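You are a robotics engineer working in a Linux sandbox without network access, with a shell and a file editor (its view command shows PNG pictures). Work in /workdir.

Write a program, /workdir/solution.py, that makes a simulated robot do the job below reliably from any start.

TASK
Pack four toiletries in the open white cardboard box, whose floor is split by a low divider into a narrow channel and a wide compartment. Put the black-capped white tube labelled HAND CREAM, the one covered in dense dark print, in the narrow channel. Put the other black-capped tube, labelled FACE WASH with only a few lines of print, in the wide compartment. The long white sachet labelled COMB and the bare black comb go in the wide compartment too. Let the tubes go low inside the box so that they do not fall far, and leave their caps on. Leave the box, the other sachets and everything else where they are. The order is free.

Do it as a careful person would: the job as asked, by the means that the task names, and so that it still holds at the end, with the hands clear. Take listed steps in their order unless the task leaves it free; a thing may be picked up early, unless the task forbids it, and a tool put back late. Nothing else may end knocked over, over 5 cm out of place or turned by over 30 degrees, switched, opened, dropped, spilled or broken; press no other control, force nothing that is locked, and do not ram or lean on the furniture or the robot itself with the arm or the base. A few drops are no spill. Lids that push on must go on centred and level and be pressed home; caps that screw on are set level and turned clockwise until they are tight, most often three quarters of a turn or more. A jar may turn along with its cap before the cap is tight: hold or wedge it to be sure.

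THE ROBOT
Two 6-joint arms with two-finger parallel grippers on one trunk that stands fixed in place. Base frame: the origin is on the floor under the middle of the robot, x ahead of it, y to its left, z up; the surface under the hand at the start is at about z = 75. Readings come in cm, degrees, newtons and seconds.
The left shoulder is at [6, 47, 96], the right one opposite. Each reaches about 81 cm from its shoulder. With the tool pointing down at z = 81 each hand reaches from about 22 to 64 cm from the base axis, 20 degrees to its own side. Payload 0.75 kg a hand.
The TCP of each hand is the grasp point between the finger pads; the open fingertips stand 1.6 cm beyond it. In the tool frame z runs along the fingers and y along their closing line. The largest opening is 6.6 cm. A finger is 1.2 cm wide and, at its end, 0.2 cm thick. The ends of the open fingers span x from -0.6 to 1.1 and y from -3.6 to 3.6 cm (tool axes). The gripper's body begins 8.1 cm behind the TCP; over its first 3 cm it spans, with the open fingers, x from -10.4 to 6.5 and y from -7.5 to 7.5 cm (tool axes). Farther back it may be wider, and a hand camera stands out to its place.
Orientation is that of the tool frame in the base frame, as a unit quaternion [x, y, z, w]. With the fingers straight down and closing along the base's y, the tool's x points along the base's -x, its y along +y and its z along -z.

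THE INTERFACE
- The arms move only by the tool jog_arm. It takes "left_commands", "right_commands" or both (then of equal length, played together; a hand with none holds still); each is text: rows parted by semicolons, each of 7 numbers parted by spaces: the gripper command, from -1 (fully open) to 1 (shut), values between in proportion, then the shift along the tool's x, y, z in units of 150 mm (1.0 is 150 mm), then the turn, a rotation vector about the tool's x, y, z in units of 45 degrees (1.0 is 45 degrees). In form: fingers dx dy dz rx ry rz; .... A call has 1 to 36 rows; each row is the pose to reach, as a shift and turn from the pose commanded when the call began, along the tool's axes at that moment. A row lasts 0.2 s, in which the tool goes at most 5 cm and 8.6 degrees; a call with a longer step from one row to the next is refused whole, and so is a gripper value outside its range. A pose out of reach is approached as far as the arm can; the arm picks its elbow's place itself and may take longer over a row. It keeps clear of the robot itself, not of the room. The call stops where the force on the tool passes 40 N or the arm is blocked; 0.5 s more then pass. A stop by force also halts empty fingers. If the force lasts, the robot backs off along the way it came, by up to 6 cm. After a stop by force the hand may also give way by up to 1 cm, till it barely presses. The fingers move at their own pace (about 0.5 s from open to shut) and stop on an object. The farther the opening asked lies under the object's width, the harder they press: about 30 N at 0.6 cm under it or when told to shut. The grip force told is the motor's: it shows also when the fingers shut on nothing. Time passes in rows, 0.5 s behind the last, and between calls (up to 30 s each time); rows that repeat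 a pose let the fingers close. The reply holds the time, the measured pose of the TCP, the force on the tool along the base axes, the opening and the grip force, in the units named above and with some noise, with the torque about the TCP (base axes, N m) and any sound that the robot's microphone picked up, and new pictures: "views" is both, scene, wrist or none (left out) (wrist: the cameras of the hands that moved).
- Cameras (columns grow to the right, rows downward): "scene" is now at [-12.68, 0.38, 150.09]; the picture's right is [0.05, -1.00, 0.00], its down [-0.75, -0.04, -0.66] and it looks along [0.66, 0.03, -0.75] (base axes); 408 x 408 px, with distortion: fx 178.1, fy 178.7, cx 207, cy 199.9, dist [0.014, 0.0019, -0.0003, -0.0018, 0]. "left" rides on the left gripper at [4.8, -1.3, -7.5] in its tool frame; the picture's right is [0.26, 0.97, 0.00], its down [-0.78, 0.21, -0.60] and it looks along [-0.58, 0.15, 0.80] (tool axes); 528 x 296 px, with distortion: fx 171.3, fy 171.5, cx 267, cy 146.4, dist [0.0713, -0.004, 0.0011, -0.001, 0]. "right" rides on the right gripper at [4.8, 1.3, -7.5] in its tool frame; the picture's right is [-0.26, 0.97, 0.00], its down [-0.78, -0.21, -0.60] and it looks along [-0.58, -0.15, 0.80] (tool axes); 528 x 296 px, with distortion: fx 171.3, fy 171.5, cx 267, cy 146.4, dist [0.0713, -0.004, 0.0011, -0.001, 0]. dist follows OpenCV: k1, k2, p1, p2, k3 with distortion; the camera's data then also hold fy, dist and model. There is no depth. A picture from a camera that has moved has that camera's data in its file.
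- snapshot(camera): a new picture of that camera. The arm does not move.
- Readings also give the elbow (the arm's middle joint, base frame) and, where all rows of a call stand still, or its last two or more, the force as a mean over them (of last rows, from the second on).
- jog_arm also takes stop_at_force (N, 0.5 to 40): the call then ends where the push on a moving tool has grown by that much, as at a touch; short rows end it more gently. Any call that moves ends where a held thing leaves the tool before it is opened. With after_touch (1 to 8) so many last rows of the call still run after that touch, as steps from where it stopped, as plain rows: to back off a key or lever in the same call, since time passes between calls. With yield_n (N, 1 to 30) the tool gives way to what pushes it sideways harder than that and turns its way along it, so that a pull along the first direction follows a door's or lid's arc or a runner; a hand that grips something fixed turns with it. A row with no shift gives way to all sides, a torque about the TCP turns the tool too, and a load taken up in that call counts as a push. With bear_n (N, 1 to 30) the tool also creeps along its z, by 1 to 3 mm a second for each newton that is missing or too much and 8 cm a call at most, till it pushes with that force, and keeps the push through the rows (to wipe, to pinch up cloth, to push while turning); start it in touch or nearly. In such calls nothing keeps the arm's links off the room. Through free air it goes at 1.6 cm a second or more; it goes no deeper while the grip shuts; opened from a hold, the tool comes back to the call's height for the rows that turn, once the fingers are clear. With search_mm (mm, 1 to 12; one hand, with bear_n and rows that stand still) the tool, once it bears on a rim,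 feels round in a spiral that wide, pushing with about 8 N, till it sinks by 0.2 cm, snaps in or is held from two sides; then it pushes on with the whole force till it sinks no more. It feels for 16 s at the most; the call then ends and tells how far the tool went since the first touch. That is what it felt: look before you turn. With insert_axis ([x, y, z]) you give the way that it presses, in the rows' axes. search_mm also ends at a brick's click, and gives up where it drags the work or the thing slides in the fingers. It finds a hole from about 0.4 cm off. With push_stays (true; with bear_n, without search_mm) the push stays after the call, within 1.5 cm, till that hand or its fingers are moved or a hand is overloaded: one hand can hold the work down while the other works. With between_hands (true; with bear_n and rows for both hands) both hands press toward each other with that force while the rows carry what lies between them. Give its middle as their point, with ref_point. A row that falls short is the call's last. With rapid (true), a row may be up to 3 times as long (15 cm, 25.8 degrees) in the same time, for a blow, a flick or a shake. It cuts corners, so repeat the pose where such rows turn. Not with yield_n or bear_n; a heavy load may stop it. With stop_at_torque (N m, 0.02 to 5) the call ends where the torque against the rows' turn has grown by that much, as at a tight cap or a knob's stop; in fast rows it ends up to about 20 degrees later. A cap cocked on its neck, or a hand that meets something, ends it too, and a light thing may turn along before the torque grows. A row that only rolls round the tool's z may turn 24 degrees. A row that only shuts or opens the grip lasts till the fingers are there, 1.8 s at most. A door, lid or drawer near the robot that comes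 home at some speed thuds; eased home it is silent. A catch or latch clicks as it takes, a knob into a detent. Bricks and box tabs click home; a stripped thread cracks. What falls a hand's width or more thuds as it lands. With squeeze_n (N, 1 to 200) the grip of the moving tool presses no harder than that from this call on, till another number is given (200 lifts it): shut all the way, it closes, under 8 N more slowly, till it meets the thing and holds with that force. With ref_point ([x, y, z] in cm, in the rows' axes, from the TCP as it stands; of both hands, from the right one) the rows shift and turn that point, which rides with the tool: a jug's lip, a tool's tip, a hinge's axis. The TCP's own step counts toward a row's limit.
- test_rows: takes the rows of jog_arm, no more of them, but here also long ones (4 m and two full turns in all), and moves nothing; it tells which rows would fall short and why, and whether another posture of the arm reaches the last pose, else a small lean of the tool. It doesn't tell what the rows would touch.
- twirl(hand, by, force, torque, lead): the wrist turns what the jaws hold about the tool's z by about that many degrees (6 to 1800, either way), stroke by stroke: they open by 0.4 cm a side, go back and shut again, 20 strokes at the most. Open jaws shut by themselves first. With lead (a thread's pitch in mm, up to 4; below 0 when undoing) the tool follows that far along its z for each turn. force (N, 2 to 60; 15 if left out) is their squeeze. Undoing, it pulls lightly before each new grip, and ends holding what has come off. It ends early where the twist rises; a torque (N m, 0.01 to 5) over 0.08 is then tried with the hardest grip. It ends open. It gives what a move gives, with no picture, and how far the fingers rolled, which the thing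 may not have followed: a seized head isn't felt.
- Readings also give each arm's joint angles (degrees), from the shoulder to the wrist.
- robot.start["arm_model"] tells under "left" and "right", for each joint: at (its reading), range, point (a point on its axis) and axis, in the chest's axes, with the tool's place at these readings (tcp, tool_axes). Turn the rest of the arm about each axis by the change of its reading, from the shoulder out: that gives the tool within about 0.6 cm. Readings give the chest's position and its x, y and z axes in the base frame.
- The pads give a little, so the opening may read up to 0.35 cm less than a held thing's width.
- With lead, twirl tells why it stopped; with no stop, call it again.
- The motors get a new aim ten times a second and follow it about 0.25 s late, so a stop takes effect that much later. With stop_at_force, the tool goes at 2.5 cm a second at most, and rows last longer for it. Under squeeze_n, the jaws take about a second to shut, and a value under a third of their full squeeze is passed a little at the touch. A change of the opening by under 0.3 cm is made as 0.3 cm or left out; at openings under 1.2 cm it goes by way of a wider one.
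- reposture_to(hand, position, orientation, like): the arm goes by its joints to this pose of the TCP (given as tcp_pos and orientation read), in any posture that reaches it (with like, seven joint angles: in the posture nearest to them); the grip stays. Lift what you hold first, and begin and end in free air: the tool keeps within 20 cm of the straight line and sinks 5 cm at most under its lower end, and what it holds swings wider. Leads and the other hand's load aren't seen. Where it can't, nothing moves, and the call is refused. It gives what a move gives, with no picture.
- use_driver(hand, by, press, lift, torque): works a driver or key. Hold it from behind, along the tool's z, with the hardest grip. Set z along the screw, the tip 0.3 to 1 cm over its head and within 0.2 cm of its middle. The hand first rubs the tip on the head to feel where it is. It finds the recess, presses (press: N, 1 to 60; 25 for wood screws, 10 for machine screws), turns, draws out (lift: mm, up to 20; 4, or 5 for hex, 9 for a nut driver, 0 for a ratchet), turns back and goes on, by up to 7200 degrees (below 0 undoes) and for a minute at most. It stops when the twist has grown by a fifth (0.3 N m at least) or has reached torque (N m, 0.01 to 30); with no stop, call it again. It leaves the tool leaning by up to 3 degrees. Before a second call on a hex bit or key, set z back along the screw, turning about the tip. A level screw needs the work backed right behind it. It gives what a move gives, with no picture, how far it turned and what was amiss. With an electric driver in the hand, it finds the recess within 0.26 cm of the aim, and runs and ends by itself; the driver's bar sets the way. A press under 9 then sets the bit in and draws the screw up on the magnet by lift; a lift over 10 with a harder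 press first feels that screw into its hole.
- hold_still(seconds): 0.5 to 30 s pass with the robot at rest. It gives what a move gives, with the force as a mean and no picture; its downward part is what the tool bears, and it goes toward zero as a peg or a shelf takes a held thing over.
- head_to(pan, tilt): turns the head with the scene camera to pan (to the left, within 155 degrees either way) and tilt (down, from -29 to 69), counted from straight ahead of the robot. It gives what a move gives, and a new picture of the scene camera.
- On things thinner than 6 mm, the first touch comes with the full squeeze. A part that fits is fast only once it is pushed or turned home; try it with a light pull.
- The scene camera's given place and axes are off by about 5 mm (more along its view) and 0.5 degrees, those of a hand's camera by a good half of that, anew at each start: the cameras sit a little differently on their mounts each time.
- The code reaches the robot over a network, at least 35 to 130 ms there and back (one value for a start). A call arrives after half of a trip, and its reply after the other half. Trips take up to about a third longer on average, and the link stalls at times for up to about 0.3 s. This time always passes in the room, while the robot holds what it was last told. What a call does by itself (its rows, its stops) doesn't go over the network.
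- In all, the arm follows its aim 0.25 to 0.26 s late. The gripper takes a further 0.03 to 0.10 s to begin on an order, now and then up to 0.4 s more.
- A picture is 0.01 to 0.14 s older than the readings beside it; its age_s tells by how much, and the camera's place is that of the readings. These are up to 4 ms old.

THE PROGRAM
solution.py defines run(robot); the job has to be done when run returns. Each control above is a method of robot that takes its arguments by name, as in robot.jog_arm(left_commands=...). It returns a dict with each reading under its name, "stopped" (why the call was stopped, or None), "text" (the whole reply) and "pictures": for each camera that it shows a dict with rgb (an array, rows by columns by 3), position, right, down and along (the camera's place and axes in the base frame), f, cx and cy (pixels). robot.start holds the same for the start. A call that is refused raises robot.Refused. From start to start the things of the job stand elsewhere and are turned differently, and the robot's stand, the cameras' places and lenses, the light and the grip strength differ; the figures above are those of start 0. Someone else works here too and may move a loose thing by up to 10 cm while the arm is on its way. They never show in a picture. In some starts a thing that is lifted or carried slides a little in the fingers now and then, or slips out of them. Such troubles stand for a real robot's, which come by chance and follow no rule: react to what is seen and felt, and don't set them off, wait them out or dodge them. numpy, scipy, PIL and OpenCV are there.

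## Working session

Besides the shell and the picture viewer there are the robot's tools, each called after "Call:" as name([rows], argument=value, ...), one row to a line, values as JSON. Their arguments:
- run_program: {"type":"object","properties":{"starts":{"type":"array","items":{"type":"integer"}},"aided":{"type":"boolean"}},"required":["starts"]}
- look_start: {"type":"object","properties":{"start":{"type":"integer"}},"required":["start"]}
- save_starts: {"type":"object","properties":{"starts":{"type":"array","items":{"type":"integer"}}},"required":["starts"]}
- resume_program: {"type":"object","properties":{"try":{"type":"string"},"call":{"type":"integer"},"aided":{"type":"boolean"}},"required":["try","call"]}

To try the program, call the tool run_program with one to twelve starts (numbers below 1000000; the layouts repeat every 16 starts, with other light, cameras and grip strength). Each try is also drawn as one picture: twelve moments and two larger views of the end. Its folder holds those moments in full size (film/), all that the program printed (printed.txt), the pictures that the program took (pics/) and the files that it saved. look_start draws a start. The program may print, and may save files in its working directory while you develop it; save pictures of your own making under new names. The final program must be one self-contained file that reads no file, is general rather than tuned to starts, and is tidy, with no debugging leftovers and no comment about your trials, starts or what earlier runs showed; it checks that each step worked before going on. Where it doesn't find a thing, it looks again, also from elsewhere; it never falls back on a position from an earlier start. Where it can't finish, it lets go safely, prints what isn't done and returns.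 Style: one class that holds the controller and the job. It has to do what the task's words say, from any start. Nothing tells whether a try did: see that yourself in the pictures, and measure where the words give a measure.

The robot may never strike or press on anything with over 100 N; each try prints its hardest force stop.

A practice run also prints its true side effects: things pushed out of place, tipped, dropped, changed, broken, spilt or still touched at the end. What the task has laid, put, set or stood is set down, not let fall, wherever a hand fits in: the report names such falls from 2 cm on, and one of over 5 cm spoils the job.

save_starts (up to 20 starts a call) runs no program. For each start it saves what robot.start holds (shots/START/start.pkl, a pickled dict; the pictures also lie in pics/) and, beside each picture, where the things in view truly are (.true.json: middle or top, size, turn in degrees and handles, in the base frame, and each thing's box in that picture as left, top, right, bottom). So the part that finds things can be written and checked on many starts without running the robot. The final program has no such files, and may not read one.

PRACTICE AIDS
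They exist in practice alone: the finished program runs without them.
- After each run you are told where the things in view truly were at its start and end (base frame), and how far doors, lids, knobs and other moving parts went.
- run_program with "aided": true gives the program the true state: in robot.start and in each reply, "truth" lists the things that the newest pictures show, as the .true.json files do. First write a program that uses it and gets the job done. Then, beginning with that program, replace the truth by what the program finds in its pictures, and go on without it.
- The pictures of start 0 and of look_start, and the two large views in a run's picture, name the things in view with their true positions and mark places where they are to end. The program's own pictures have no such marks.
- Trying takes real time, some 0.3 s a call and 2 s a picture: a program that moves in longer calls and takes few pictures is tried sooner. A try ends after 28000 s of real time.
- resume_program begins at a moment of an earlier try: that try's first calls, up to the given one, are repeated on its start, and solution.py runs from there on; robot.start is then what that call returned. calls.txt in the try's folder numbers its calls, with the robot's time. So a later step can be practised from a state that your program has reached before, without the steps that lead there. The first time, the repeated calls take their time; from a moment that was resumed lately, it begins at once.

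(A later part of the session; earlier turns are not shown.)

```bash
cd /workdir; grep -v "settle\|cost" runs/014_start6/notes.txt | cut -c1-175 | head -62; echo; grep -v "settle\|cost" runs/014_start3/notes.txt | cut -c1-175 | sed -n 14,42p
```

```text
  [3] fit scene box sup 0.75 n 513 at [56.27 -4.68 82.5 ] -3.2 moved 0.59 0.2  
  [3] fit scene box sup 0.63 n 515 at [56.23 -4.71 82.5 ] 176.9 moved 0.62 0.2  
sightings scene hand cream [[0.89, 37.6, -0.48, 175.0], [0.77, 27.1, 10.62, 0.0], [0.45, 32.8, -14.88, 240.0]]
sightings scene face wash [[0.89, 37.6, -0.48, 175.0], [0.77, 27.1, 10.62, 0.0], [0.45, 32.8, -14.88, 240.0]]
sightings scene sachet [[0.97, 31.9, -11.58, 270.0], [0.5, 33.1, -6.48, 255.0], [0.46, 37.0, -19.98, 335.0]]
sightings scene comb [[0.94, 41.5, -26.58, 200.0], [0.49, 37.3, -2.88, 0.0], [0.43, 39.4, 1.62, 355.0]]
  [5] fit left box sup 0.86 n 435 at [56.53 -5.18 82.5 ] -3.1 moved 3.64 4.0 err [ 0.33 -0.18  0.  ] tilt 0 
  [7] fit left box sup 0.83 n 322 at [56.83 -5.45 82.5 ] -3.4 moved 0.35 0.4 err [ 0.63 -0.45  0.  ] tilt 0 
  [9] fit left box sup 0.92 n 39 at [56.87 -5.55 82.5 ] -3.4 moved 0.21 0.2 err [ 0.67 -0.55 -0.  ] tilt 0 
  [9] fit left hand cream sup 0.73 n 99 at [37.66 -1.1  75.9 ] 176.5 moved 0.69 1.5 err [ 10.66 -11.1   -0.  ] tilt 86 
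  [9] fit left hand cream sup 0.53 n 99 at [37.24 -1.12 75.9 ] 1.1 moved 0.78 6.2 err [ 10.24 -11.12   0.  ] tilt 86 
  [11] fit left box sup 0.77 n 67 at [56.89 -5.49 82.5 ] -3.4 moved 0.05 0.1 err [ 0.69 -0.49  0.  ] tilt 0 
  [11] fit left face wash sup 0.77 n 99 at [27.77  9.9  75.9 ] -0.8 moved 1.08 0.8 err [-9.23 10.8  -0.  ] tilt 86 
  [11] fit left face wash sup 0.42 n 99 at [27.17  9.97 75.9 ] 172.2 moved 0.68 7.9 err [-9.83 10.87  0.  ] tilt 86 
{'hand cream': 0.02221287600696087, 'face wash': 0.09383970499038696}
hand cream right 6.33 [ 1.8 23.   0. ] [  1.3  10.    0.2 -13.3  34.3   2. ]
relay left right 3.30949996704672 0.013108255270544803 [-0.9 -0.5  0. ] [27.02999952  0.24538988] 59.873281396322035
  [13] fit left hand cream sup 0.96 n 96 at [27.96  9.85 75.89] -0.8 moved 0.18 0.2 err [ 0.96 -0.15 -0.01] tilt 86 
  [15] fit left hand cream sup 0.95 n 92 at [28.1  9.8 75.9] -0.7 moved 0.14 0.3 err [ 1.1 -0.2 -0. ] tilt 86 
down [ 0.02  0.    0.12 -0.16  0.13  0.04]
gap 2.75 2.9297660196067157 [0.08 0.27 0.13 0.18 0.25 0.37]
  [20] fit left hand cream sup 0.72 n 54 at [28.15 10.01 81.72] 1.6 moved 0.27 2.0 err [ 1.25 -0.19 -0.18] tilt 86 hand [-0.1 -0.   0.3  0.3 -1.  -1.7]
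  [28] fit right box sup 0.78 n 577 at [56.49 -5.79 82.5 ] -3.8 moved 0.66 2.7 err [ 0.29 -0.79  0.  ] tilt 0 
  [30] fit right box sup 0.88 n 185 at [56.47 -5.8  82.5 ] -3.9 moved 0.08 0.3 err [ 0.27 -0.8   0.  ] tilt 0 
  [32] fit right hand cream sup 0.98 n 43 at [26.34 -0.09 75.9 ] 60.4 moved 0.84 0.5 err [ 0.34 -0.39  0.  ] tilt 86 
  [34] fit right hand cream sup 0.94 n 53 at [26.38 -0.08 75.9 ] 60.4 moved 0.05 0.1 err [ 0.38 -0.38  0.  ] tilt 86 
down [ 0.03 -0.1  -0.19  0.25 -0.   -0.05]
gap 3.26 3.6253305445577957 [ 0.35 -0.26 -0.16  0.2  -0.17  0.2 ]
  [39] fit right hand cream sup 0.94 n 36 at [26.7   0.14 81.23] 58.8 moved 0.67 1.9 err [ 0.7   0.04 -0.57] tilt 86 hand [-0.5  0.1  0.5  0.1 -0.6  1.8]
  [41] fit right hand cream sup 0.78 n 37 at [53.69  2.34 95.1 ] -3.5 moved 0.13 1.2 err [ 1.09 -0.36 -0.2 ] tilt 110 hand [-0.6  0.1  0.5 -0.   0.6  2. ]
  [41] fit right box sup 0.90 n 48 at [56.57 -5.68 82.5 ] -3.7 moved 0.43 0.4 err [ 0.37 -0.68  0.  ] tilt 0 
  [44] fit right hand cream sup 0.76 n 37 at [55.31  3.82 85.44] -4.2 moved 0.03 0.7 err [ 1.31 -0.58 -0.06] tilt 111 hand [-0.6  0.1  0.4  0.2  1.3  2.1]
  [44] fit right box sup 0.58 n 76 at [56.5  -5.69 82.5 ] -3.9 moved 0.21 0.4 err [ 0.3  -0.69 -0.  ] tilt 0 
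down [-0.05 -0.01 -0.09  0.4   0.2  -0.24]
  [49] fit right box sup 0.77 n 131 at [56.49 -5.7  82.5 ] -3.8 moved 0.16 0.1 err [ 0.29 -0.6   0.  ] tilt 0 
  [49] fit right hand cream sup 0.91 n 30 at [55.5   4.62 76.05] -1.1 moved 0.39 3.7 err [ 0.8  -0.28 -0.25] tilt 86 
  [51] fit right box sup 0.80 n 46 at [56.64 -5.69 82.5 ] -3.6 moved 0.43 0.3 err [ 0.44 -0.59  0.  ] tilt 0 
  [51] fit right sachet sup 0.87 n 138 at [ 32.23 -12.35  75.44] -90.4 moved 0.84 0.8 err [ 0.23 -0.35 -0.06] tilt 0 
sachet right 0.47 [ 0.2 17.7  1. ] [ -0.3  -6.  180.2   0.2   0.    0.1]
  [53] fit right sachet sup 0.84 n 82 at [ 32.44 -12.63  75.45] -90.9 moved 0.46 0.7 err [ 0.44 -0.63 -0.05] tilt 0 
  [55] fit right sachet sup 0.85 n 91 at [ 32.5  -12.87  75.45] -91.1 moved 0.26 0.3 err [ 0.5  -0.87 -0.05] tilt 0 
down [-0.08 -0.12  0.02 -0.38 -0.41  0.07]
  [61] STOP stopped in row 2 (right hand): the held thing left the tool; the commanded pose is now the measured one [47.6, 28.2, 0.0, 114.3, 26.6, 27.1, -60.7] 
gap 1.73 5.44 [-0.67 -0.03  0.01 -0.75  0.38 -0.14]
  [64] fit right sachet sup 0.65 n 60 at [ 33.99 -12.95  75.45] -86.3 moved 2.08 5.0 err [ 2.79 -0.95 -6.15] tilt None 
Trying again: the sachet does not sit well in the fingers.
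  [72] fit right box sup 0.74 n 120 at [56.39 -5.76 82.5 ] -3.5 moved 0.35 0.4 err [ 0.19 -0.66 -0.  ] tilt 0 
sightings right sachet [[0.45, 40.0, -0.36, 180.0], [0.4, 33.7, -11.76, 90.0], [0.39, 33.1, -6.96, 255.0]]
sightings right sachet [[0.0, 11.1, 14.9, 0.0], [0.0, 11.1, 14.6, 0.0], [0.0, 11.1, 14.3, 0.0]]
sightings right sachet [[0.0, 11.1, 14.9, 0.0], [0.0, 11.1, 14.6, 0.0], [0.0, 11.1, 14.3, 0.0]]
  [74] fit scene box sup 0.76 n 513 at [56.39 -5.82 82.5 ] -3.5 moved 0.30 0.5  
  [74] fit scene box sup 0.63 n 515 at [56.44 -5.8  82.5 ] 176.5 moved 0.35 0.5  
sightings scene sachet [[0.84, 33.4, -12.42, 270.0], [0.47, 33.4, -16.02, 90.0], [0.44, 33.7, -6.72, 75.0]]
  [76] fit right box sup 0.73 n 44 at [56.44 -5.82 82.5 ] -3.6 moved 0.27 0.5 err [ 0.24 -0.72 -0.  ] tilt 0 
  [76] fit right sachet sup 0.42 n 137 at [ 33.89 -12.13  75.43] -85.1 moved 0.69 5.0 err [ 0.89 -0.33 -0.57] tilt None 
  [79] fit left box sup 0.81 n 372 at [56.41 -5.86 82.5 ] -3.5 moved 0.12 0.2 err [ 0.21 -0.76  0.  ] tilt 0 
sightings left sachet [[0.59, 33.1, -12.16, 85.0], [0.52, 32.8, -7.96, 70.0], [0.34, 67.3, 12.74, 165.0]]
sightings left sachet [[0.71, -1.5, -14.5, 180.0], [0.33, -5.4, -1.3, 90.0], [0.3, 7.5, -1.6, 90.0]]
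sightings left sachet [[0.58, -1.5, -12.4, 180.0], [0.32, -5.4, -0.1, 85.0], [0.31, 5.7, -0.1, 275.0]]
  [82] fit right box sup 0.79 n 206 at [56.43 -5.86 82.5 ] -3.3 moved 0.26 0.6 err [ 0.23 -0.76  0.  ] tilt 0 
  [82] fit right sachet sup 0.52 n 138 at [ 54.38 -18.79  75.76] 176.4 moved 1.60 0.9 err [21.38 -6.99 -0.24] tilt None 
sachet right 114.67 [ 2.8 14.2  1. ] [  1.7  -6.  180.   -0.4  -0.5   0. ]

  [11] fit left face wash sup 0.49 n 84 at [31.71 15.36 75.9 ] 171.9 moved 0.35 8.2 err [-10.29  11.26  -0.  ] tilt 86 
{'hand cream': 0.02290240302681923, 'face wash': 0.08906002342700958}
hand cream left 7.02 [3.4 2.1 0. ] [ -0.5   9.9   0.3 -49.4  16.6   0. ]
  [13] fit left hand cream sup 0.98 n 53 at [32.16 15.29 75.89] -0.1 moved 0.13 0.1 err [ 0.16  0.29 -0.01] tilt 86 
  [15] fit left hand cream sup 0.98 n 53 at [32.19 15.27 75.89] -0.1 moved 0.08 0.1 err [ 0.19  0.27 -0.01] tilt 86 
down [ 0.11 -0.01 -0.08 -0.11 -0.08  0.17]
gap 3.29 3.6263414634146343 [ 0.13  0.1  -0.1  -0.1  -0.2  -0.17]
  [22] fit left hand cream sup 0.97 n 37 at [32.55 15.24 81.29] 0.3 moved 0.70 1.2 err [ 0.85  0.34 -0.61] tilt 87 hand [-0.4  0.   0.6  0.2  0.6 -1. ]
  [24] fit left hand cream sup 0.95 n 37 at [59.59 11.51 97.  ] -1.8 moved 0.03 0.5 err [ 1.09  0.61 -0.2 ] tilt 135 hand [-0.4  0.   0.5 -0.   1.1 -1. ]
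  [24] fit left box sup 0.73 n 48 at [61.38  0.27 82.5 ] -2.6 moved 0.39 0.5 err [ 0.18  0.27 -0.  ] tilt 0 
  [26] fit left hand cream sup 0.58 n 38 at [61.01 10.39 87.  ] -1.1 moved 0.04 0.8 err [1.11 0.59 0.1 ] tilt 135 hand [-0.5  0.   0.5  0.7  1.3 -1.2]
  [26] fit left hand cream sup 0.68 n 41 at [62.26 10.64 86.5 ] -4.2 moved 1.86 12.3 err [ 2.36  0.84 -0.4 ] tilt 135 hand [ 1.8 -0.1  0.3  1.3 12.2 -0.3]
  [26] fit left hand cream sup 0.61 n 43 at [62.21 10.45 87.31] 1.3 moved 0.90 6.3 err [2.31 0.65 0.41] tilt 135 hand [ 0.6 -0.1  0.7  1.8  5.9 -0.7]
  [26] fit left hand cream sup 0.66 n 38 at [60.82 10.   88.64] 5.7 moved 0.21 3.6 err [0.92 0.2  1.74] tilt 135 hand [ 0.2 -0.  -0.1  1.   3.4 -1. ]
  [26] fit left hand cream sup 0.72 n 39 at [62.02 10.68 86.19] -8.4 moved 0.69 5.3 err [ 2.12  0.88 -0.71] tilt 135 hand [ 0.6 -0.   0.3  0.7  5.3 -0.4]
  [26] fit left hand cream sup 0.64 n 38 at [61.63 10.47 86.94] -0.9 moved 0.63 1.4 err [1.73 0.67 0.04] tilt 135 hand [-0.4 -0.   0.5  1.2 -0.4 -0.6]
  [26] fit left hand cream sup 0.65 n 35 at [60.08 10.05 88.07] 3.7 moved 0.59 4.8 err [0.18 0.25 1.17] tilt 135 hand [-0.5  0.  -0.3  1.1 -4.6 -0.7]
  [26] fit left hand cream sup 0.71 n 38 at [61.81 10.68 86.09] -10.8 moved 0.74 2.4 err [ 1.91  0.88 -0.81] tilt 135 hand [-0.7 -0.   0.2  1.1  2.1 -0.4]
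  [26] fit left hand cream sup 0.56 n 36 at [60.44 10.4  86.67] -3.3 moved 1.04 6.7 err [ 0.54  0.6  -0.23] tilt 135 hand [-1.   0.  -0.2  1.2 -6.5 -0.7]
  [26] fit left hand cream sup 0.59 n 44 at [58.94 10.4  85.93] 6.1 moved 0.57 5.2 err [-0.96  0.6  -0.97] tilt 135 hand [ 0.5  0.1  0.2  0.1  5.2 -0.5]
  [26] fit left box sup 0.56 n 25 at [61.37  0.3  82.5 ] -2.6 moved 0.18 0.2 err [ 0.17  0.3  -0.  ] tilt 0 
down [ 0.04  0.05 -0.23  0.11  0.11  0.01]
  [31] fit left box sup 0.85 n 130 at [61.34  0.31 82.5 ] -2.5 moved 0.15 0.2 err [ 0.04  0.31 -0.  ] tilt 0 
  [31] fit left hand cream sup 0.94 n 20 at [60.78 10.75 76.06] -0.9 moved 0.45 3.1 err [ 0.48  0.55 -0.24] tilt 86 
  [33] fit left box sup 0.74 n 43 at [61.34  0.18 82.5 ] -2.6 moved 0.29 0.3 err [ 0.04  0.18 -0.  ] tilt 0 
  [33] fit left sachet sup 0.91 n 138 at [37.11 -6.88 75.44] 90.1 moved 0.35 0.6 err [ 0.11  0.12 -0.06] tilt 0 
sachet right 3.15 [-1.5 24.5  1. ] [ -1.1  -2.2 183.    3.8 -24.2   0. ]
  [36] fit right box sup 0.78 n 453 at [61.34  0.22 82.5 ] -2.7 moved 1.54 2.4 err [0.04 0.22 0.  ] tilt 0 
  [38] fit right box sup 0.74 n 306 at [61.34  0.3  82.5 ] -2.7 moved 0.40 0.2 err [0.04 0.3  0.  ] tilt 0 
```

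```bash
cd /workdir; wc -l src/*.py dev/wrap.py; cat src/a_geom.py
```

```text
  286 src/a_geom.py
  128 src/b_things.py
  133 src/c_arm.py
  180 src/d_plan.py
  629 src/e_job.py
   80 dev/wrap.py
 1436 total
import contextlib
import itertools

import cv2
import numpy as np
from scipy import ndimage
from scipy.spatial.transform import Rotation

TABLE_Z = 75.0
DOWN = np.diag([-1.0, 1.0, -1.0])
SIDE = {"left": 1, "right": -1}

# The box: x away from the robot, y to the left, origin under its middle.
BOX_OUT = np.array([11.7, 15.7])
BOX_IN = np.array([11.1, 15.1])
RIM = 15.0
FLOOR = 0.3
DIVIDER = ((-11.1, 4.3, FLOOR), (11.1, 8.15, 2.55))
BLOCKS = (DIVIDER,
          ((-11.1, 11.9, FLOOR), (-2.3, 15.1, 2.6)),
          ((3.8, 11.9, FLOOR), (11.1, 15.1, 2.6)),
          ((-11.1, -15.1, FLOOR), (11.1, -10.6, 2.3)))
WALLS = (((-11.7, -15.7, 0), (-11.1, 15.7, RIM)), ((11.1, -15.7, 0), (11.7, 15.7, RIM)),
         ((-11.7, -15.7, 0), (11.7, -15.1, RIM)), ((-11.7, 15.1, 0), (11.7, 15.7, RIM)))


# ---------------------------------------------------------------- poses

def turn(axes, *angles):
    """Product of turns about the named axes; arrays of angles give a stack."""
    out = np.eye(3)
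    for axis, angle in zip(axes, angles):
        i, j, k = np.roll((0, 1, 2), -"xyz".index(axis))
        c, s = np.cos(np.radians(angle)), np.sin(np.radians(angle))
        step = np.zeros(np.shape(c) + (3, 3))
        step[..., i, i], step[..., j, j], step[..., k, k], step[..., j, k], step[..., k, j] = 1, c, c, -s, s
        out = out @ step
    return out


def vector(x, y, z):
    return np.stack(np.broadcast_arrays(x, y, z), -1).astype(float)


def excess(x):
    return np.maximum(x, 0)


def pose(position=(0, 0, 0), rotation=np.eye(3)):
    """4 x 4 transform, or a stack of them."""
    position, rotation = np.asarray(position, float), np.asarray(rotation, float)
    out = np.zeros(np.broadcast_shapes(position.shape[:-1], rotation.shape[:-2]) + (4, 4))
    out[..., :3, :3], out[..., :3, 3], out[..., 3, 3] = rotation, position, 1
    return out


def flat_pose(x, y, yaw, z=TABLE_Z):
    return pose(vector(x, y, z), turn("z", yaw))


def inv(t):
    back = np.swapaxes(t[..., :3, :3], -1, -2)
    return pose(-(back @ t[..., :3, 3:])[..., 0], back)


def apply(t, points):
    return np.asarray(points, float) @ np.swapaxes(t[..., :3, :3], -1, -2) + t[..., None, :3, 3]


def nudged(t, x):
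    """Pose t shifted by x[:3] and turned about its own origin by x[3:], in the outer axes."""
    return pose(t[:3, 3] + x[:3], Rotation.from_rotvec(x[3:6], degrees=True).as_matrix() @ t[:3, :3])


def difference(a, b):
    """The x for which nudged(b, x) is a."""
    spin = Rotation.from_matrix(a[:3, :3] @ b[:3, :3].T).as_rotvec(degrees=True)
    return np.r_[a[:3, 3] - b[:3, 3], spin]


def yaw_of(t):
    return np.degrees(np.arctan2(t[..., 1, 0], t[..., 0, 0]))


def along(a, b, step):
    return np.linspace(a, b, max(2, int(np.ceil(np.linalg.norm(np.subtract(a, b)) / step)) + 1))


# ---------------------------------------------------------------- pictures

def camera_pose(picture):
    axes = np.array([picture["right"], picture["down"], picture["along"]], float).T
    return pose(picture["position"], Rotation.from_matrix(axes).as_matrix())


def project(picture, points):
    """Pixels of points given in the camera's frame, and which of them are in view."""
    depth = np.maximum(points[..., 2], 1e-3)
    x, y = np.clip(points[..., 0] / depth, -2.5, 2.5), np.clip(points[..., 1] / depth, -2.5, 2.5)
    k1, k2, p1, p2, k3 = picture["dist"]
    r2 = np.minimum(x * x + y * y, 4)
    k = 1 + r2 * (k1 + r2 * (k2 + r2 * k3))
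    u = picture["cx"] + picture["f"] * (x * k + 2 * p1 * x * y + p2 * (r2 + 2 * x * x))
    v = picture["cy"] + picture["fy"] * (y * k + p1 * (r2 + 2 * y * y) + 2 * p2 * x * y)
    rows, cols = picture["rgb"].shape[:2]
    return np.stack([u, v], -1), (depth > 0.5) & (u > 1) & (u < cols - 2) & (v > 1) & (v < rows - 2)


def sample(image, uv):
    uv = uv.astype(np.float32).reshape(uv.shape[0], -1, 2)
    return cv2.remap(image, uv[..., 0], uv[..., 1], cv2.INTER_LINEAR, borderMode=cv2.BORDER_REPLICATE)


def channels(picture):
    """Log brightness in blue, where white stands out from wood, and in red, where black does."""
    rgb = cv2.GaussianBlur(picture["rgb"].astype(np.float32), (0, 0), 0.7)
    return np.log(rgb[..., 2] + 20), np.log(rgb[..., 0] + 20)


def edge_points(segments, step):
    """Rows of point, tangent, way to the brighter side, channel, and whether that side is known."""
    rows = []
    for a, b, bright, channel, known in segments:
        tangent = np.subtract(b, a) / np.linalg.norm(np.subtract(b, a))
        line = along(a, b, step)
        rows += [np.r_[p, tangent, bright, channel, known] for p in (line[1:] + line[:-1]) / 2]
    return np.array(rows)


def hidden(points, eye, solids):
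    """Which points the axis-parallel solids hide from the eye."""
    ray = eye - points
    ray = np.where(np.abs(ray) < 1e-9, 1e-9, ray)
    out = np.zeros(len(points), bool)
    for low, high in solids:
        a, b = (np.add(low, 0.03) - points) / ray, (np.subtract(high, 0.03) - points) / ray
        enter, leave = np.minimum(a, b).max(1), np.maximum(a, b).min(1)
        out |= (enter < leave) & (leave > 0) & (enter < 1)
    return out


def linearise(picture, edges, to_camera, x, blocked):
    """Pixels, normals and normal flow per parameter of those edge points that can be seen."""
    here = to_camera(x)
    uv, seen = project(picture, apply(here, edges[:, :3]))
    tangent = project(picture, apply(here, edges[:, :3] + 0.05 * edges[:, 3:6]))[0] - uv
    length = np.linalg.norm(tangent, axis=1)
    tangent /= length[:, None] + 1e-9
    normal = tangent[:, ::-1] * [1, -1]
    side = project(picture, apply(here, edges[:, :3] + 0.05 * edges[:, 6:9]))[0] - uv
    normal *= np.where((side * normal).sum(1) < 0, -1, 1)[:, None]
    flow = np.stack([((project(picture, apply(to_camera(x + 0.01 * e), edges[:, :3]))[0] - uv) * normal).sum(1)
                     for e in np.eye(len(x))], 1) / 0.01
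    seen &= length > 0.02
    seen &= sample(blocked, uv)[:, 0] < 0.5
    return edges[seen], uv[seen], tangent[seen], normal[seen], flow[seen]


def edge_strength(planes, blocked, edges, uv, tangent, normal, reach):
    """Contrast of the wanted kind at each pixel's step along every point's normal."""
    steps = np.arange(-reach - 1, reach + 2)
    line = uv[:, None] + steps[None, :, None] * normal[:, None]
    profiles = [sum(sample(plane, line + k * tangent[:, None]) for k in (-2, -1, 0, 1, 2)) / 5 for plane in planes]
    profile = np.where(edges[:, 9:10] > 0, profiles[1], profiles[0])
    slope = (profile[:, 2:] - profile[:, :-2]) / 2
    slope = np.where(edges[:, 10:11] > 0, np.maximum(slope, 0), np.abs(slope))
    return slope * (sample(blocked, line[:, 1:-1]) < 0.5)


def register(picture, model, to_camera, sigma, blocked=None, search=40):
    """Fit model edges to a picture.

    to_camera(x) takes the model into the camera's frame, sigma is the prior spread of x about
    zero and model(eye) gives the edge points. Returns x, its information matrix and the support:
    the share of the points that lie on an edge, or less where only the model's long sides do.
    """
    sigma = np.asarray(sigma, float)
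    planes = channels(picture)
    blocked = np.zeros(planes[0].shape, np.float32) if blocked is None else blocked
    rng = np.random.default_rng(0)
    x = np.zeros(len(sigma))
    prior = np.diag(sigma ** -2)

    def visible(x):
        return linearise(picture, model(inv(to_camera(x))[:3, 3]), to_camera, x, blocked)

    for reach, spread in ((search, 1.0), (search // 3, 0.4)) if search else ():
        edges, uv, tangent, normal, flow = visible(x)
        if len(edges) < 12:
            return x, prior, 0.0
        table = np.tanh(edge_strength(planes, blocked, edges, uv, tangent, normal, reach) / 0.03)
        table -= ndimage.uniform_filter1d(table, 15, axis=1)
        trials = rng.normal(size=(3000, len(x))) * sigma * spread
        for blur in reach * np.array([0.1, 0.08, 0.06, 0.045, 0.03, 0.02]):
            soft = ndimage.gaussian_filter1d(table, max(blur, 0.7), axis=1) * max(blur, 1)
            soft[:, [0, -1]] = 0
            index = np.clip(np.rint(trials @ flow.T).astype(int) + reach, 0, 2 * reach)
            score = soft[np.arange(len(edges)), index].mean(1) - 0.004 * (((x + trials) / sigma) ** 2).sum(1)
            elite = trials[np.argsort(-score)[:60]]
            scatter = np.linalg.cholesky(np.linalg.inv(flow.T @ flow / len(flow) / (1.5 * blur) ** 2
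                                                       + prior / (0.4 * spread) ** 2))
            trials = np.vstack([elite, np.repeat(elite, 40, 0) + rng.normal(size=(2400, len(x))) @ scatter.T])
        x = x + elite[0]

    for reach in (5, 4, 3, 3, 3):
        edges, uv, tangent, normal, flow = visible(x)
        if len(edges) < 12:
            return x, prior, 0.0
        table = edge_strength(planes, blocked, edges, uv, tangent, normal, reach)
        steps = np.arange(-reach, reach + 1)
        peak = np.argmax(table * np.exp(-0.5 * (steps / reach) ** 2), 1).clip(1, 2 * reach - 1)
        before, top, after = (table[np.arange(len(peak)), peak + k] for k in (-1, 0, 1))
        offset = steps[peak] + np.clip(0.5 * (after - before) / np.maximum(2 * top - before - after, 1e-6), -1, 1)
        found = (top > 0.01) & (top >= before) & (top >= after)
        step = np.zeros(len(x))
        for _ in range(4):
            miss = offset - flow @ step
            weight = found * np.tanh(top / 0.04) / (1 + miss ** 2) / 6
            information = flow.T @ (flow * weight[:, None]) + prior
            step = np.linalg.solve(information, flow.T @ (weight * offset) - prior @ x)
        x = x + step
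    good, across = found & (np.abs(miss) < 1.5), np.abs(edges[:, 3]) < 0.5
    return x, information, float(min(good.mean(), good[across].mean() + 0.35 if across.sum() > 5 else 1))


def box_segments():
    """The edges of the box, each with the way to its brighter side where that is known."""
    out = []
    corners = np.array([(1, 1), (-1, 1), (-1, -1), (1, -1)])
    for a, b in zip(corners, np.roll(corners, -1, 0)):
        outward = np.r_[(a + b) / 2, 0]
        out.append((np.r_[a * BOX_OUT, RIM], np.r_[b * BOX_OUT, RIM], -outward, 0, 1))
        out.append((np.r_[a * BOX_IN, RIM], np.r_[b * BOX_IN, RIM], outward, 0, 1))
        out.append((np.r_[a * BOX_OUT, 0], np.r_[b * BOX_OUT, 0], (0, 0, 1), 0, 1))
        out.append((np.r_[a * BOX_OUT, 0], np.r_[a * BOX_OUT, RIM], -outward, 0, 0))
        out.append((np.r_[a * BOX_IN, 2.6], np.r_[a * BOX_IN, RIM], outward, 0, 0))
    for (x0, y0, _), (x1, y1, z) in BLOCKS:
        for y, way in ((y0, 1), (y1, -1)):
            if abs(y) < BOX_IN[1]:
                out.append(((x0, y, z), (x1, y, z), (0, way, 0), 0, 1))
        for x, way in ((x0, 1), (x1, -1)):
            out.append(((x, y0, z), (x, y1, z), (way, 0, 0), 0, 1))
    return out


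BOX_EDGES = edge_points(box_segments(), 0.7)


def box_model(eye):
    return BOX_EDGES[~hidden(BOX_EDGES[:, :3], eye, WALLS + BLOCKS)]


def finger_edges(gap):
    """The outline of the fingertips in the tool's frame, as a hand's camera sees it."""
    half, out = gap / 2, []
    for s in (-1, 1):
        out.append(((-0.1, s * half, 1.6), (-2.06, s * (half + 0.6), -3), (-1, -s, 0), 1, 1))
        out.append(((-0.1, s * half, 1.6), (0.84, s * half, 1.6), (0, -s, 0.5), 1, 1))
        out.append(((0.84, s * (half + 0.25), 1.6), (1.49, s * (half + 1.52), -1.5), (1, 0, 0.3), 1, 1))
    return edge_points(out, 0.15)


def finger_slices(gap, side):
    """Corners of a finger's cross-sections from its tip to the rail: z, x from and to, y from and to."""
    slices = ((1.6, -0.3, 0.85, 0, 0.25), (-3, -2.1, 1.85, 0.4, 2.2), (-4.1, -2.5, 2.9, 0.5, 2.6),
              (-5.2, -2.8, 3.25, 0.6, 2.8), (-6, -2.4, 2.6, 0.7, 2.8), (-7.5, -1.7, 2.2, 0.7, 2.8))
    return np.array([[(x, side * (gap / 2 + y), z) for x, y in ((x0, y0), (x1, y0), (x1, y1), (x0, y1))]
                     for z, x0, x1, y0, y1 in slices])


def silhouette(picture, to_camera, solids, grow):
    """Mask of convex solids, each given by its corners."""
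    mask = np.zeros(picture["rgb"].shape[:2], np.uint8)
    for corners in solids:
        a, b = np.triu_indices(len(corners), 1)
        points = apply(to_camera, np.linspace(corners[a], corners[b], 12).reshape(-1, 3))
        points = points[points[:, 2] > 0.4 * np.abs(points[:, :2]).max(1)]
        if len(points) > 2:
            cv2.fillConvexPoly(mask, cv2.convexHull(np.rint(project(picture, points)[0]).astype(np.int32)), 1)
    return cv2.dilate(mask, np.ones((2 * grow + 1, 2 * grow + 1), np.uint8)).astype(np.float32)


def finger_mask(picture, mount, gap):
    parts = [slices[i:i + 2].reshape(-1, 3) for slices in (finger_slices(gap, 1), finger_slices(gap, -1))
             for i in range(len(slices) - 1)]
    return silhouette(picture, inv(mount), parts, 4)
```

```bash
cd /workdir; cat src/b_things.py src/c_arm.py
```

```text
# ---------------------------------------------------------------- the things

def sections(rows):
    rows = np.array(rows, float)
    x = along(rows[0, 0], rows[-1, 0], 0.35)
    return np.stack([np.interp(x, rows[:, 0], column) for column in rows.T], 1)


# Oval cross-sections of each thing as it lies: x, middle y and z, half width, half thickness, blackness.
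SHAPES = {
    "tube": sections([(-6.1, 0, 1.31, 1.2, 1.2, 1), (-4.3, 0, 1.2, 1.2, 1.2, 1), (-4.2, 0, 1.19, 1.2, 1.17, 0),
                      (0, 0, 0.9, 1.54, 0.9, 0), (3, 0, 0.69, 1.78, 0.5, 0), (5.05, 0, 0.55, 1.95, 0.08, 0)]),
    "sachet": sections([(-8, 0, 0.45, 2.8, 0.05, 0), (-6, 0, 0.45, 2.72, 0.42, 0),
                        (6, 0, 0.45, 2.72, 0.42, 0), (8, 0, 0.45, 2.8, 0.05, 0)]),
    "comb": sections([(-9.1, 0.2, 0.2, 1.0, 0.2, 1), (-8.4, 0.15, 0.2, 1.1, 0.2, 1), (-4.4, 0.15, 0.2, 1.1, 0.2, 1),
                      (-1.3, 0.4, 0.2, 0.85, 0.2, 1), (0, 0, 0.2, 1.25, 0.2, 1), (9.1, 0, 0.2, 1.25, 0.2, 1)]),
}
SHOULDER_X = -4.25
KIND = {"hand cream": "tube", "face wash": "tube", "sachet": "sachet", "comb": "comb"}


def section_at(kind, x):
    return np.stack([np.interp(x, SHAPES[kind][:, 0], column) for column in SHAPES[kind].T], -1)


def surface(rows, angles):
    """Points round cross-sections, the angles counted from +y toward +z."""
    x, y, z, a, b = (rows[..., k, None] for k in range(5))
    angles = np.radians(angles)
    return np.stack(np.broadcast_arrays(x, y + a * np.cos(angles), z + b * np.sin(angles)), -1).reshape(-1, 3)


HULLS = {kind: surface(section_at(kind, np.linspace(rows[0, 0], rows[-1, 0], 7)), np.arange(0, 360, 60))
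         for kind, rows in SHAPES.items()}


def outline(kind, eye, overturned=False):
    """Edge points of a thing as seen from a point of its own frame."""
    rows = SHAPES[kind] * (1, -1 if overturned else 1, 1, 1, 1, 1)
    x, y, z, a, b, black = rows.T
    black = np.rint(black)
    curves = []
    for side in (-1, 1):
        normal = side * np.c_[0 * x, eye[2] - z, y - eye[1]]
        normal /= np.linalg.norm(normal, axis=1)[:, None]
        reach = normal[:, 1:] * np.c_[a, b]
        points = np.c_[x, np.c_[y, z] + reach * np.c_[a, b] / np.linalg.norm(reach, axis=1)[:, None]]
        curves.append((points, normal * (2 * black - 1)[:, None], black))
    facing = np.degrees(np.arctan2(eye[2] - z[0], eye[1] - y[0]))
    ends = [(rows[0], -1, eye[0] < x[0]), (rows[-1], 1, eye[0] > x[-1])]
    if kind == "tube":
        ends.append((np.r_[section_at(kind, SHOULDER_X)[:5], 0], -1, False))
    for row, way, open_end in ends:
        count = int(2 * row[3] / 0.25)
        if row[4] > 0.5:
            points = surface(row, facing + 180 * open_end + np.linspace(-60, 60, count))
        else:
            points = row[:3] + np.outer(np.linspace(-0.85, 0.85, count), (0, row[3], 0))
        curves.append((points, np.tile((way * (2 * row[5] - 1), 0, 0), (count, 1)), np.full(count, row[5])))
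    out = []
    for points, bright, channel in curves:
        tangent = np.gradient(points, axis=0)
        out.append(np.c_[points, tangent / np.linalg.norm(tangent, axis=1)[:, None], bright, channel, 1 + 0 * channel])
    return np.vstack(out)


def thing_mask(picture, to_camera, kind):
    return silhouette(picture, to_camera, [HULLS[kind]], 5)


def box_mask(picture, to_camera):
    corners = np.array(list(itertools.product(*zip(np.r_[-BOX_OUT, 0], np.r_[BOX_OUT, RIM]))))
    return silhouette(picture, to_camera, [corners], 0)


def opening_mask(picture, to_camera):
    corners = np.array(list(itertools.product(*zip(-BOX_IN, BOX_IN), [RIM])))
    return silhouette(picture, to_camera, [corners], 0)


def search(picture, camera, edges, low, high, yaws, blocked=None, cell=0.3):
    """Try an outline at every place of a level patch and at every turn.

    camera is the camera's pose in the patch's frame, whose z = 0 is what the thing stands on.
    Returns the separate best matches as (score, x, y, yaw), the best first.
    """
    pad = int(np.linalg.norm(edges[:, :2], axis=1).max() / cell) + 2
    xs, ys = (np.arange(a - pad * cell, b + pad * cell, cell) for a, b in zip(low, high))
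    grid = np.stack(np.meshgrid(xs, ys, [0.0], indexing="ij"), -1)[:, :, 0]
    planes = channels(picture)
    blocked = np.zeros(planes[0].shape, np.float32) if blocked is None else blocked
    kinds, group = np.unique(np.rint(np.c_[edges[:, 6:10], edges[:, 2] / RIM]), axis=0, return_inverse=True)
    layers = []
    for k, kind in enumerate(kinds):
        uv, seen = project(picture, apply(inv(camera), grid + (0, 0, edges[group == k, 2].mean())))
        seen = (seen & (sample(blocked, uv) < 0.5)).astype(np.float32)
        slopes = np.gradient(cv2.GaussianBlur(sample(planes[int(kind[3])], uv), (0, 0), 0.8), cell)
        layers.append((slopes, cv2.erode(seen, np.ones((3, 3)))))
    size = len(xs) - 2 * pad, len(ys) - 2 * pad
    best, best_yaw = np.full(size, -1, np.float32), np.zeros(size)
    for yaw in yaws:
        rotation = turn("z", yaw)
        cells = np.rint(edges[:, :3] @ rotation[:2].T / cell).astype(int) + pad
        total, count = np.zeros((2, 2, *size), np.float32)
        for k, ((dx, dy), seen) in enumerate(layers):
            way = (rotation @ kinds[k, :3]).astype(np.float32)
            across = np.abs(dx * way[1] - dy * way[0])
            fit = np.tanh((dx * way[0] + dy * way[1] - 0.5 * across) / 0.12) * seen
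            for (i, j), side in zip(cells[group == k], edges[group == k, 1] > 0):
                total[int(side)] += fit[i:i + size[0], j:j + size[1]]
                count[int(side)] += seen[i:i + size[0], j:j + size[1]]
        halves = total / np.maximum(count, 0.35 * len(edges))
        score = (halves.min(0) + halves.mean(0)) / 2
        best_yaw[score > best] = yaw
        best = np.maximum(best, score)
    peaks = np.argwhere(best == ndimage.maximum_filter(best, int(5 / cell)))
    return sorted(((float(best[i, j]), xs[i + pad], ys[j + pad], best_yaw[i, j]) for i, j in peaks), reverse=True)[:6]


def print_share(picture, to_camera):
    """How much of a tube's upper face is dark print."""
    rows = section_at("tube", np.linspace(-3.2, 4.2, 90))
    uv, seen = project(picture, apply(to_camera, surface(rows, np.linspace(55, 125, 20))))
    face = sample(channels(picture)[1], uv.reshape(90, 20, 2))
    ink = cv2.morphologyEx(face, cv2.MORPH_CLOSE, np.ones((25, 1))) - face
    return float(ink.ravel()[seen].mean()) if seen.any() else 0.0


# ---------------------------------------------------------------- the arms

UPPER_ARM = np.array([5.955, 0, 30.0])
FOREARM = 30.0
WRIST_TO_TCP = 19.98
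# The wrist's distance from the shoulder: beyond the easy reach, joint friction reads as a large force.
EASY_REACH, REACH = 56.0, 60.0
WRIST_TO_TOOL = np.array([[0, 0, 1.0], [0, 1, 0], [-1, 0, 0]])
JOINT_LOW = np.array([-150, -90, 20, -115, 12, -166])
JOINT_HIGH = np.array([150, 67, 170, 115, 114, 166])
DECK_X, DECK_Z = 17.5, 83.5
OPEN = 6.6


def shoulder(hand):
    return np.array([6.0, 47.0 * SIDE[hand], 96.0])


def forward(hand, q):
    """The tool's pose at these joint angles."""
    s, q = SIDE[hand], np.moveaxis(q, -1, 0)
    upper = turn("zy", -s * q[0], q[1])
    fore = upper @ turn("y", q[2] - 90)
    tool = fore @ turn("xyx", -s * q[3], q[4], -s * q[5]) @ WRIST_TO_TOOL
    return pose(shoulder(hand) + upper @ UPPER_ARM + FOREARM * fore[..., 0] + WRIST_TO_TCP * tool[..., 2], tool)


def wrist_of(hand, tool):
    """The wrist as seen from the shoulder."""
    return tool[..., :3, 3] - WRIST_TO_TCP * tool[..., :3, 2] - shoulder(hand)


def joints(hand, tool):
    """The joint angles for this pose of the tool, elbow up and wrist bent down."""
    s, w = SIDE[hand], wrist_of(hand, tool)
    a, b, d = np.linalg.norm(UPPER_ARM), FOREARM, np.linalg.norm(w, axis=-1)
    crook = np.arctan2(UPPER_ARM[0], UPPER_ARM[2])
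    at_shoulder = np.arccos(np.clip((a * a + d * d - b * b) / (2 * a * d), -1, 1))
    at_elbow = np.arccos(np.clip((a * a + b * b - d * d) / (2 * a * b), -1, 1))
    heading, lean, bend = np.degrees([np.arctan2(w[..., 1], w[..., 0]), np.arccos(w[..., 2] / d) - crook - at_shoulder,
                                      np.pi + crook - at_elbow])
    m = np.swapaxes(turn("zy", heading, lean + bend - 90), -1, -2) @ tool[..., :3, :3] @ WRIST_TO_TOOL.T
    twist, flex, roll = np.degrees([np.arctan2(m[..., 1, 0], -m[..., 2, 0]), np.arccos(np.clip(m[..., 0, 0], -1, 1)),
                                    np.arctan2(m[..., 0, 1], m[..., 0, 2])])
    return np.stack([-s * heading, lean, bend, -s * twist, flex, -s * roll], -1)


def strain(hand, tool):
    """Cost of stretching the arm to a pose; it is steep beyond what the arm can do."""
    q, reach = joints(hand, tool), np.linalg.norm(wrist_of(hand, tool), axis=-1)
    return (0.06 * excess(reach - EASY_REACH) ** 2 + 10 * excess(reach - REACH)
            + 2 * (excess(JOINT_LOW - q) + excess(q - JOINT_HIGH)).sum(-1))


def raised(hand, tool, height):
    """The pose so much higher, drawn toward the shoulder so that a stretched arm stretches no more."""
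    reach = np.clip(np.linalg.norm(wrist_of(hand, tool), axis=-1), EASY_REACH, REACH)
    tool = pose(tool[..., :3, 3] + vector(0, 0, height), tool[..., :3, :3])
    w = wrist_of(hand, tool)
    radius = np.linalg.norm(w[..., :2], axis=-1)
    tool[..., :2, 3] -= w[..., :2] * excess(1 - np.sqrt(excess(reach ** 2 - w[..., 2] ** 2)) / radius)[..., None]
    return tool


def row_count(hand, q):
    """How many rows each step of a series of joint angles takes at full pace."""
    tools = forward(hand, q)
    steps = inv(tools[:-1]) @ tools[1:]
    spin = np.degrees(Rotation.from_matrix(steps[:, :3, :3]).magnitude())
    return np.maximum(np.linalg.norm(steps[:, :3, 3], axis=1) / 4, spin / 7)


def wire_box(low, high, step=1.2):
    corners = np.array(list(itertools.product(*zip(low, high))), float)
    return np.vstack([along(corners[i], corners[j], step) for i in range(8) for j in range(i) if i ^ j in (1, 2, 4)])


def finger_points(gap):
    lines = [along(a, b, 0.9)[:-1] for side in (-1, 1) for corner in finger_slices(gap, side).swapaxes(0, 1)
             for a, b in zip(corner, corner[1:])]
    return np.vstack(lines)


def body_points(hand):
    """Rail, both camera housings, motor and wrist, in the tool's frame."""
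    y = -1.3 * SIDE[hand]
    return np.unique(np.vstack([
        wire_box((-1.7, -7.5, -10.4), (2.2, 7.5, -7.5), 1.5), wire_box((4.5, y - 0.9, -9.4), (6.5, y + 0.9, -7.3), 2.5),
        wire_box((-10.4, -3, -13.9), (-6, 3, -9.9), 2.5), wire_box((-6, -3, -13), (-3.4, 3, -12), 3),
        wire_box((-3.4, -2.6, -17), (2, 2.6, -10), 2), wire_box((-3, -3, -23), (3, 3, -17), 2)]), axis=0)


BODY = {hand: body_points(hand) for hand in SIDE}


# ---------------------------------------------------------------- room to move

def corner_distance(aside, above):
    return np.hypot(excess(aside), excess(above)) + np.minimum(np.maximum(aside, above), 0)


def clearance(hand, tool, points, box):
    """Least distance of points of the tool, and of the forearm, from the box's walls and the robot's deck."""
    local = inv(box) @ tool
    inside = np.all(np.abs(local[..., :2, 3]) < BOX_IN, -1)[..., None]

    def from_walls(p):
        u, v = np.abs(p[..., 0]), np.abs(p[..., 1])
        aside = np.where(inside, np.minimum(BOX_IN[0] - u, BOX_IN[1] - v), np.maximum(u - BOX_OUT[0], v - BOX_OUT[1]))
        return corner_distance(aside, p[..., 2] - RIM).min(-1)

    q = joints(hand, tool)
    elbow = shoulder(hand) + turn("zy", -SIDE[hand] * q[..., 0], q[..., 1]) @ UPPER_ARM
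    forearm = np.linspace(shoulder(hand) + wrist_of(hand, tool), elbow, 10, axis=-2)
    world = apply(tool, points)
    return np.minimum.reduce([from_walls(apply(local, points)), from_walls(apply(inv(box), forearm)) - 3,
                              corner_distance(world[..., 0] - DECK_X, world[..., 2] - DECK_Z).min(-1) - 0.5])


def solid_distance(points, solids):
    """Least distance of points from solids, each a pose with its low and high corner."""
    least = np.full(points.shape[:-2], 9.0)
    for frame, low, high in solids:
        out = np.abs(apply(inv(frame), points) - np.add(low, high) / 2) - np.subtract(high, low) / 2
        least = np.minimum(least, corner_distance(np.maximum(out[..., 0], out[..., 1]), out[..., 2]).min(-1))
    return least


def crowding(distance, wanted):
    """Cost of having less room than wanted; it grows steeply below half of that."""
    return excess(1 - distance / wanted) ** 2 + 5 * excess(wanted / 2 - distance)
```

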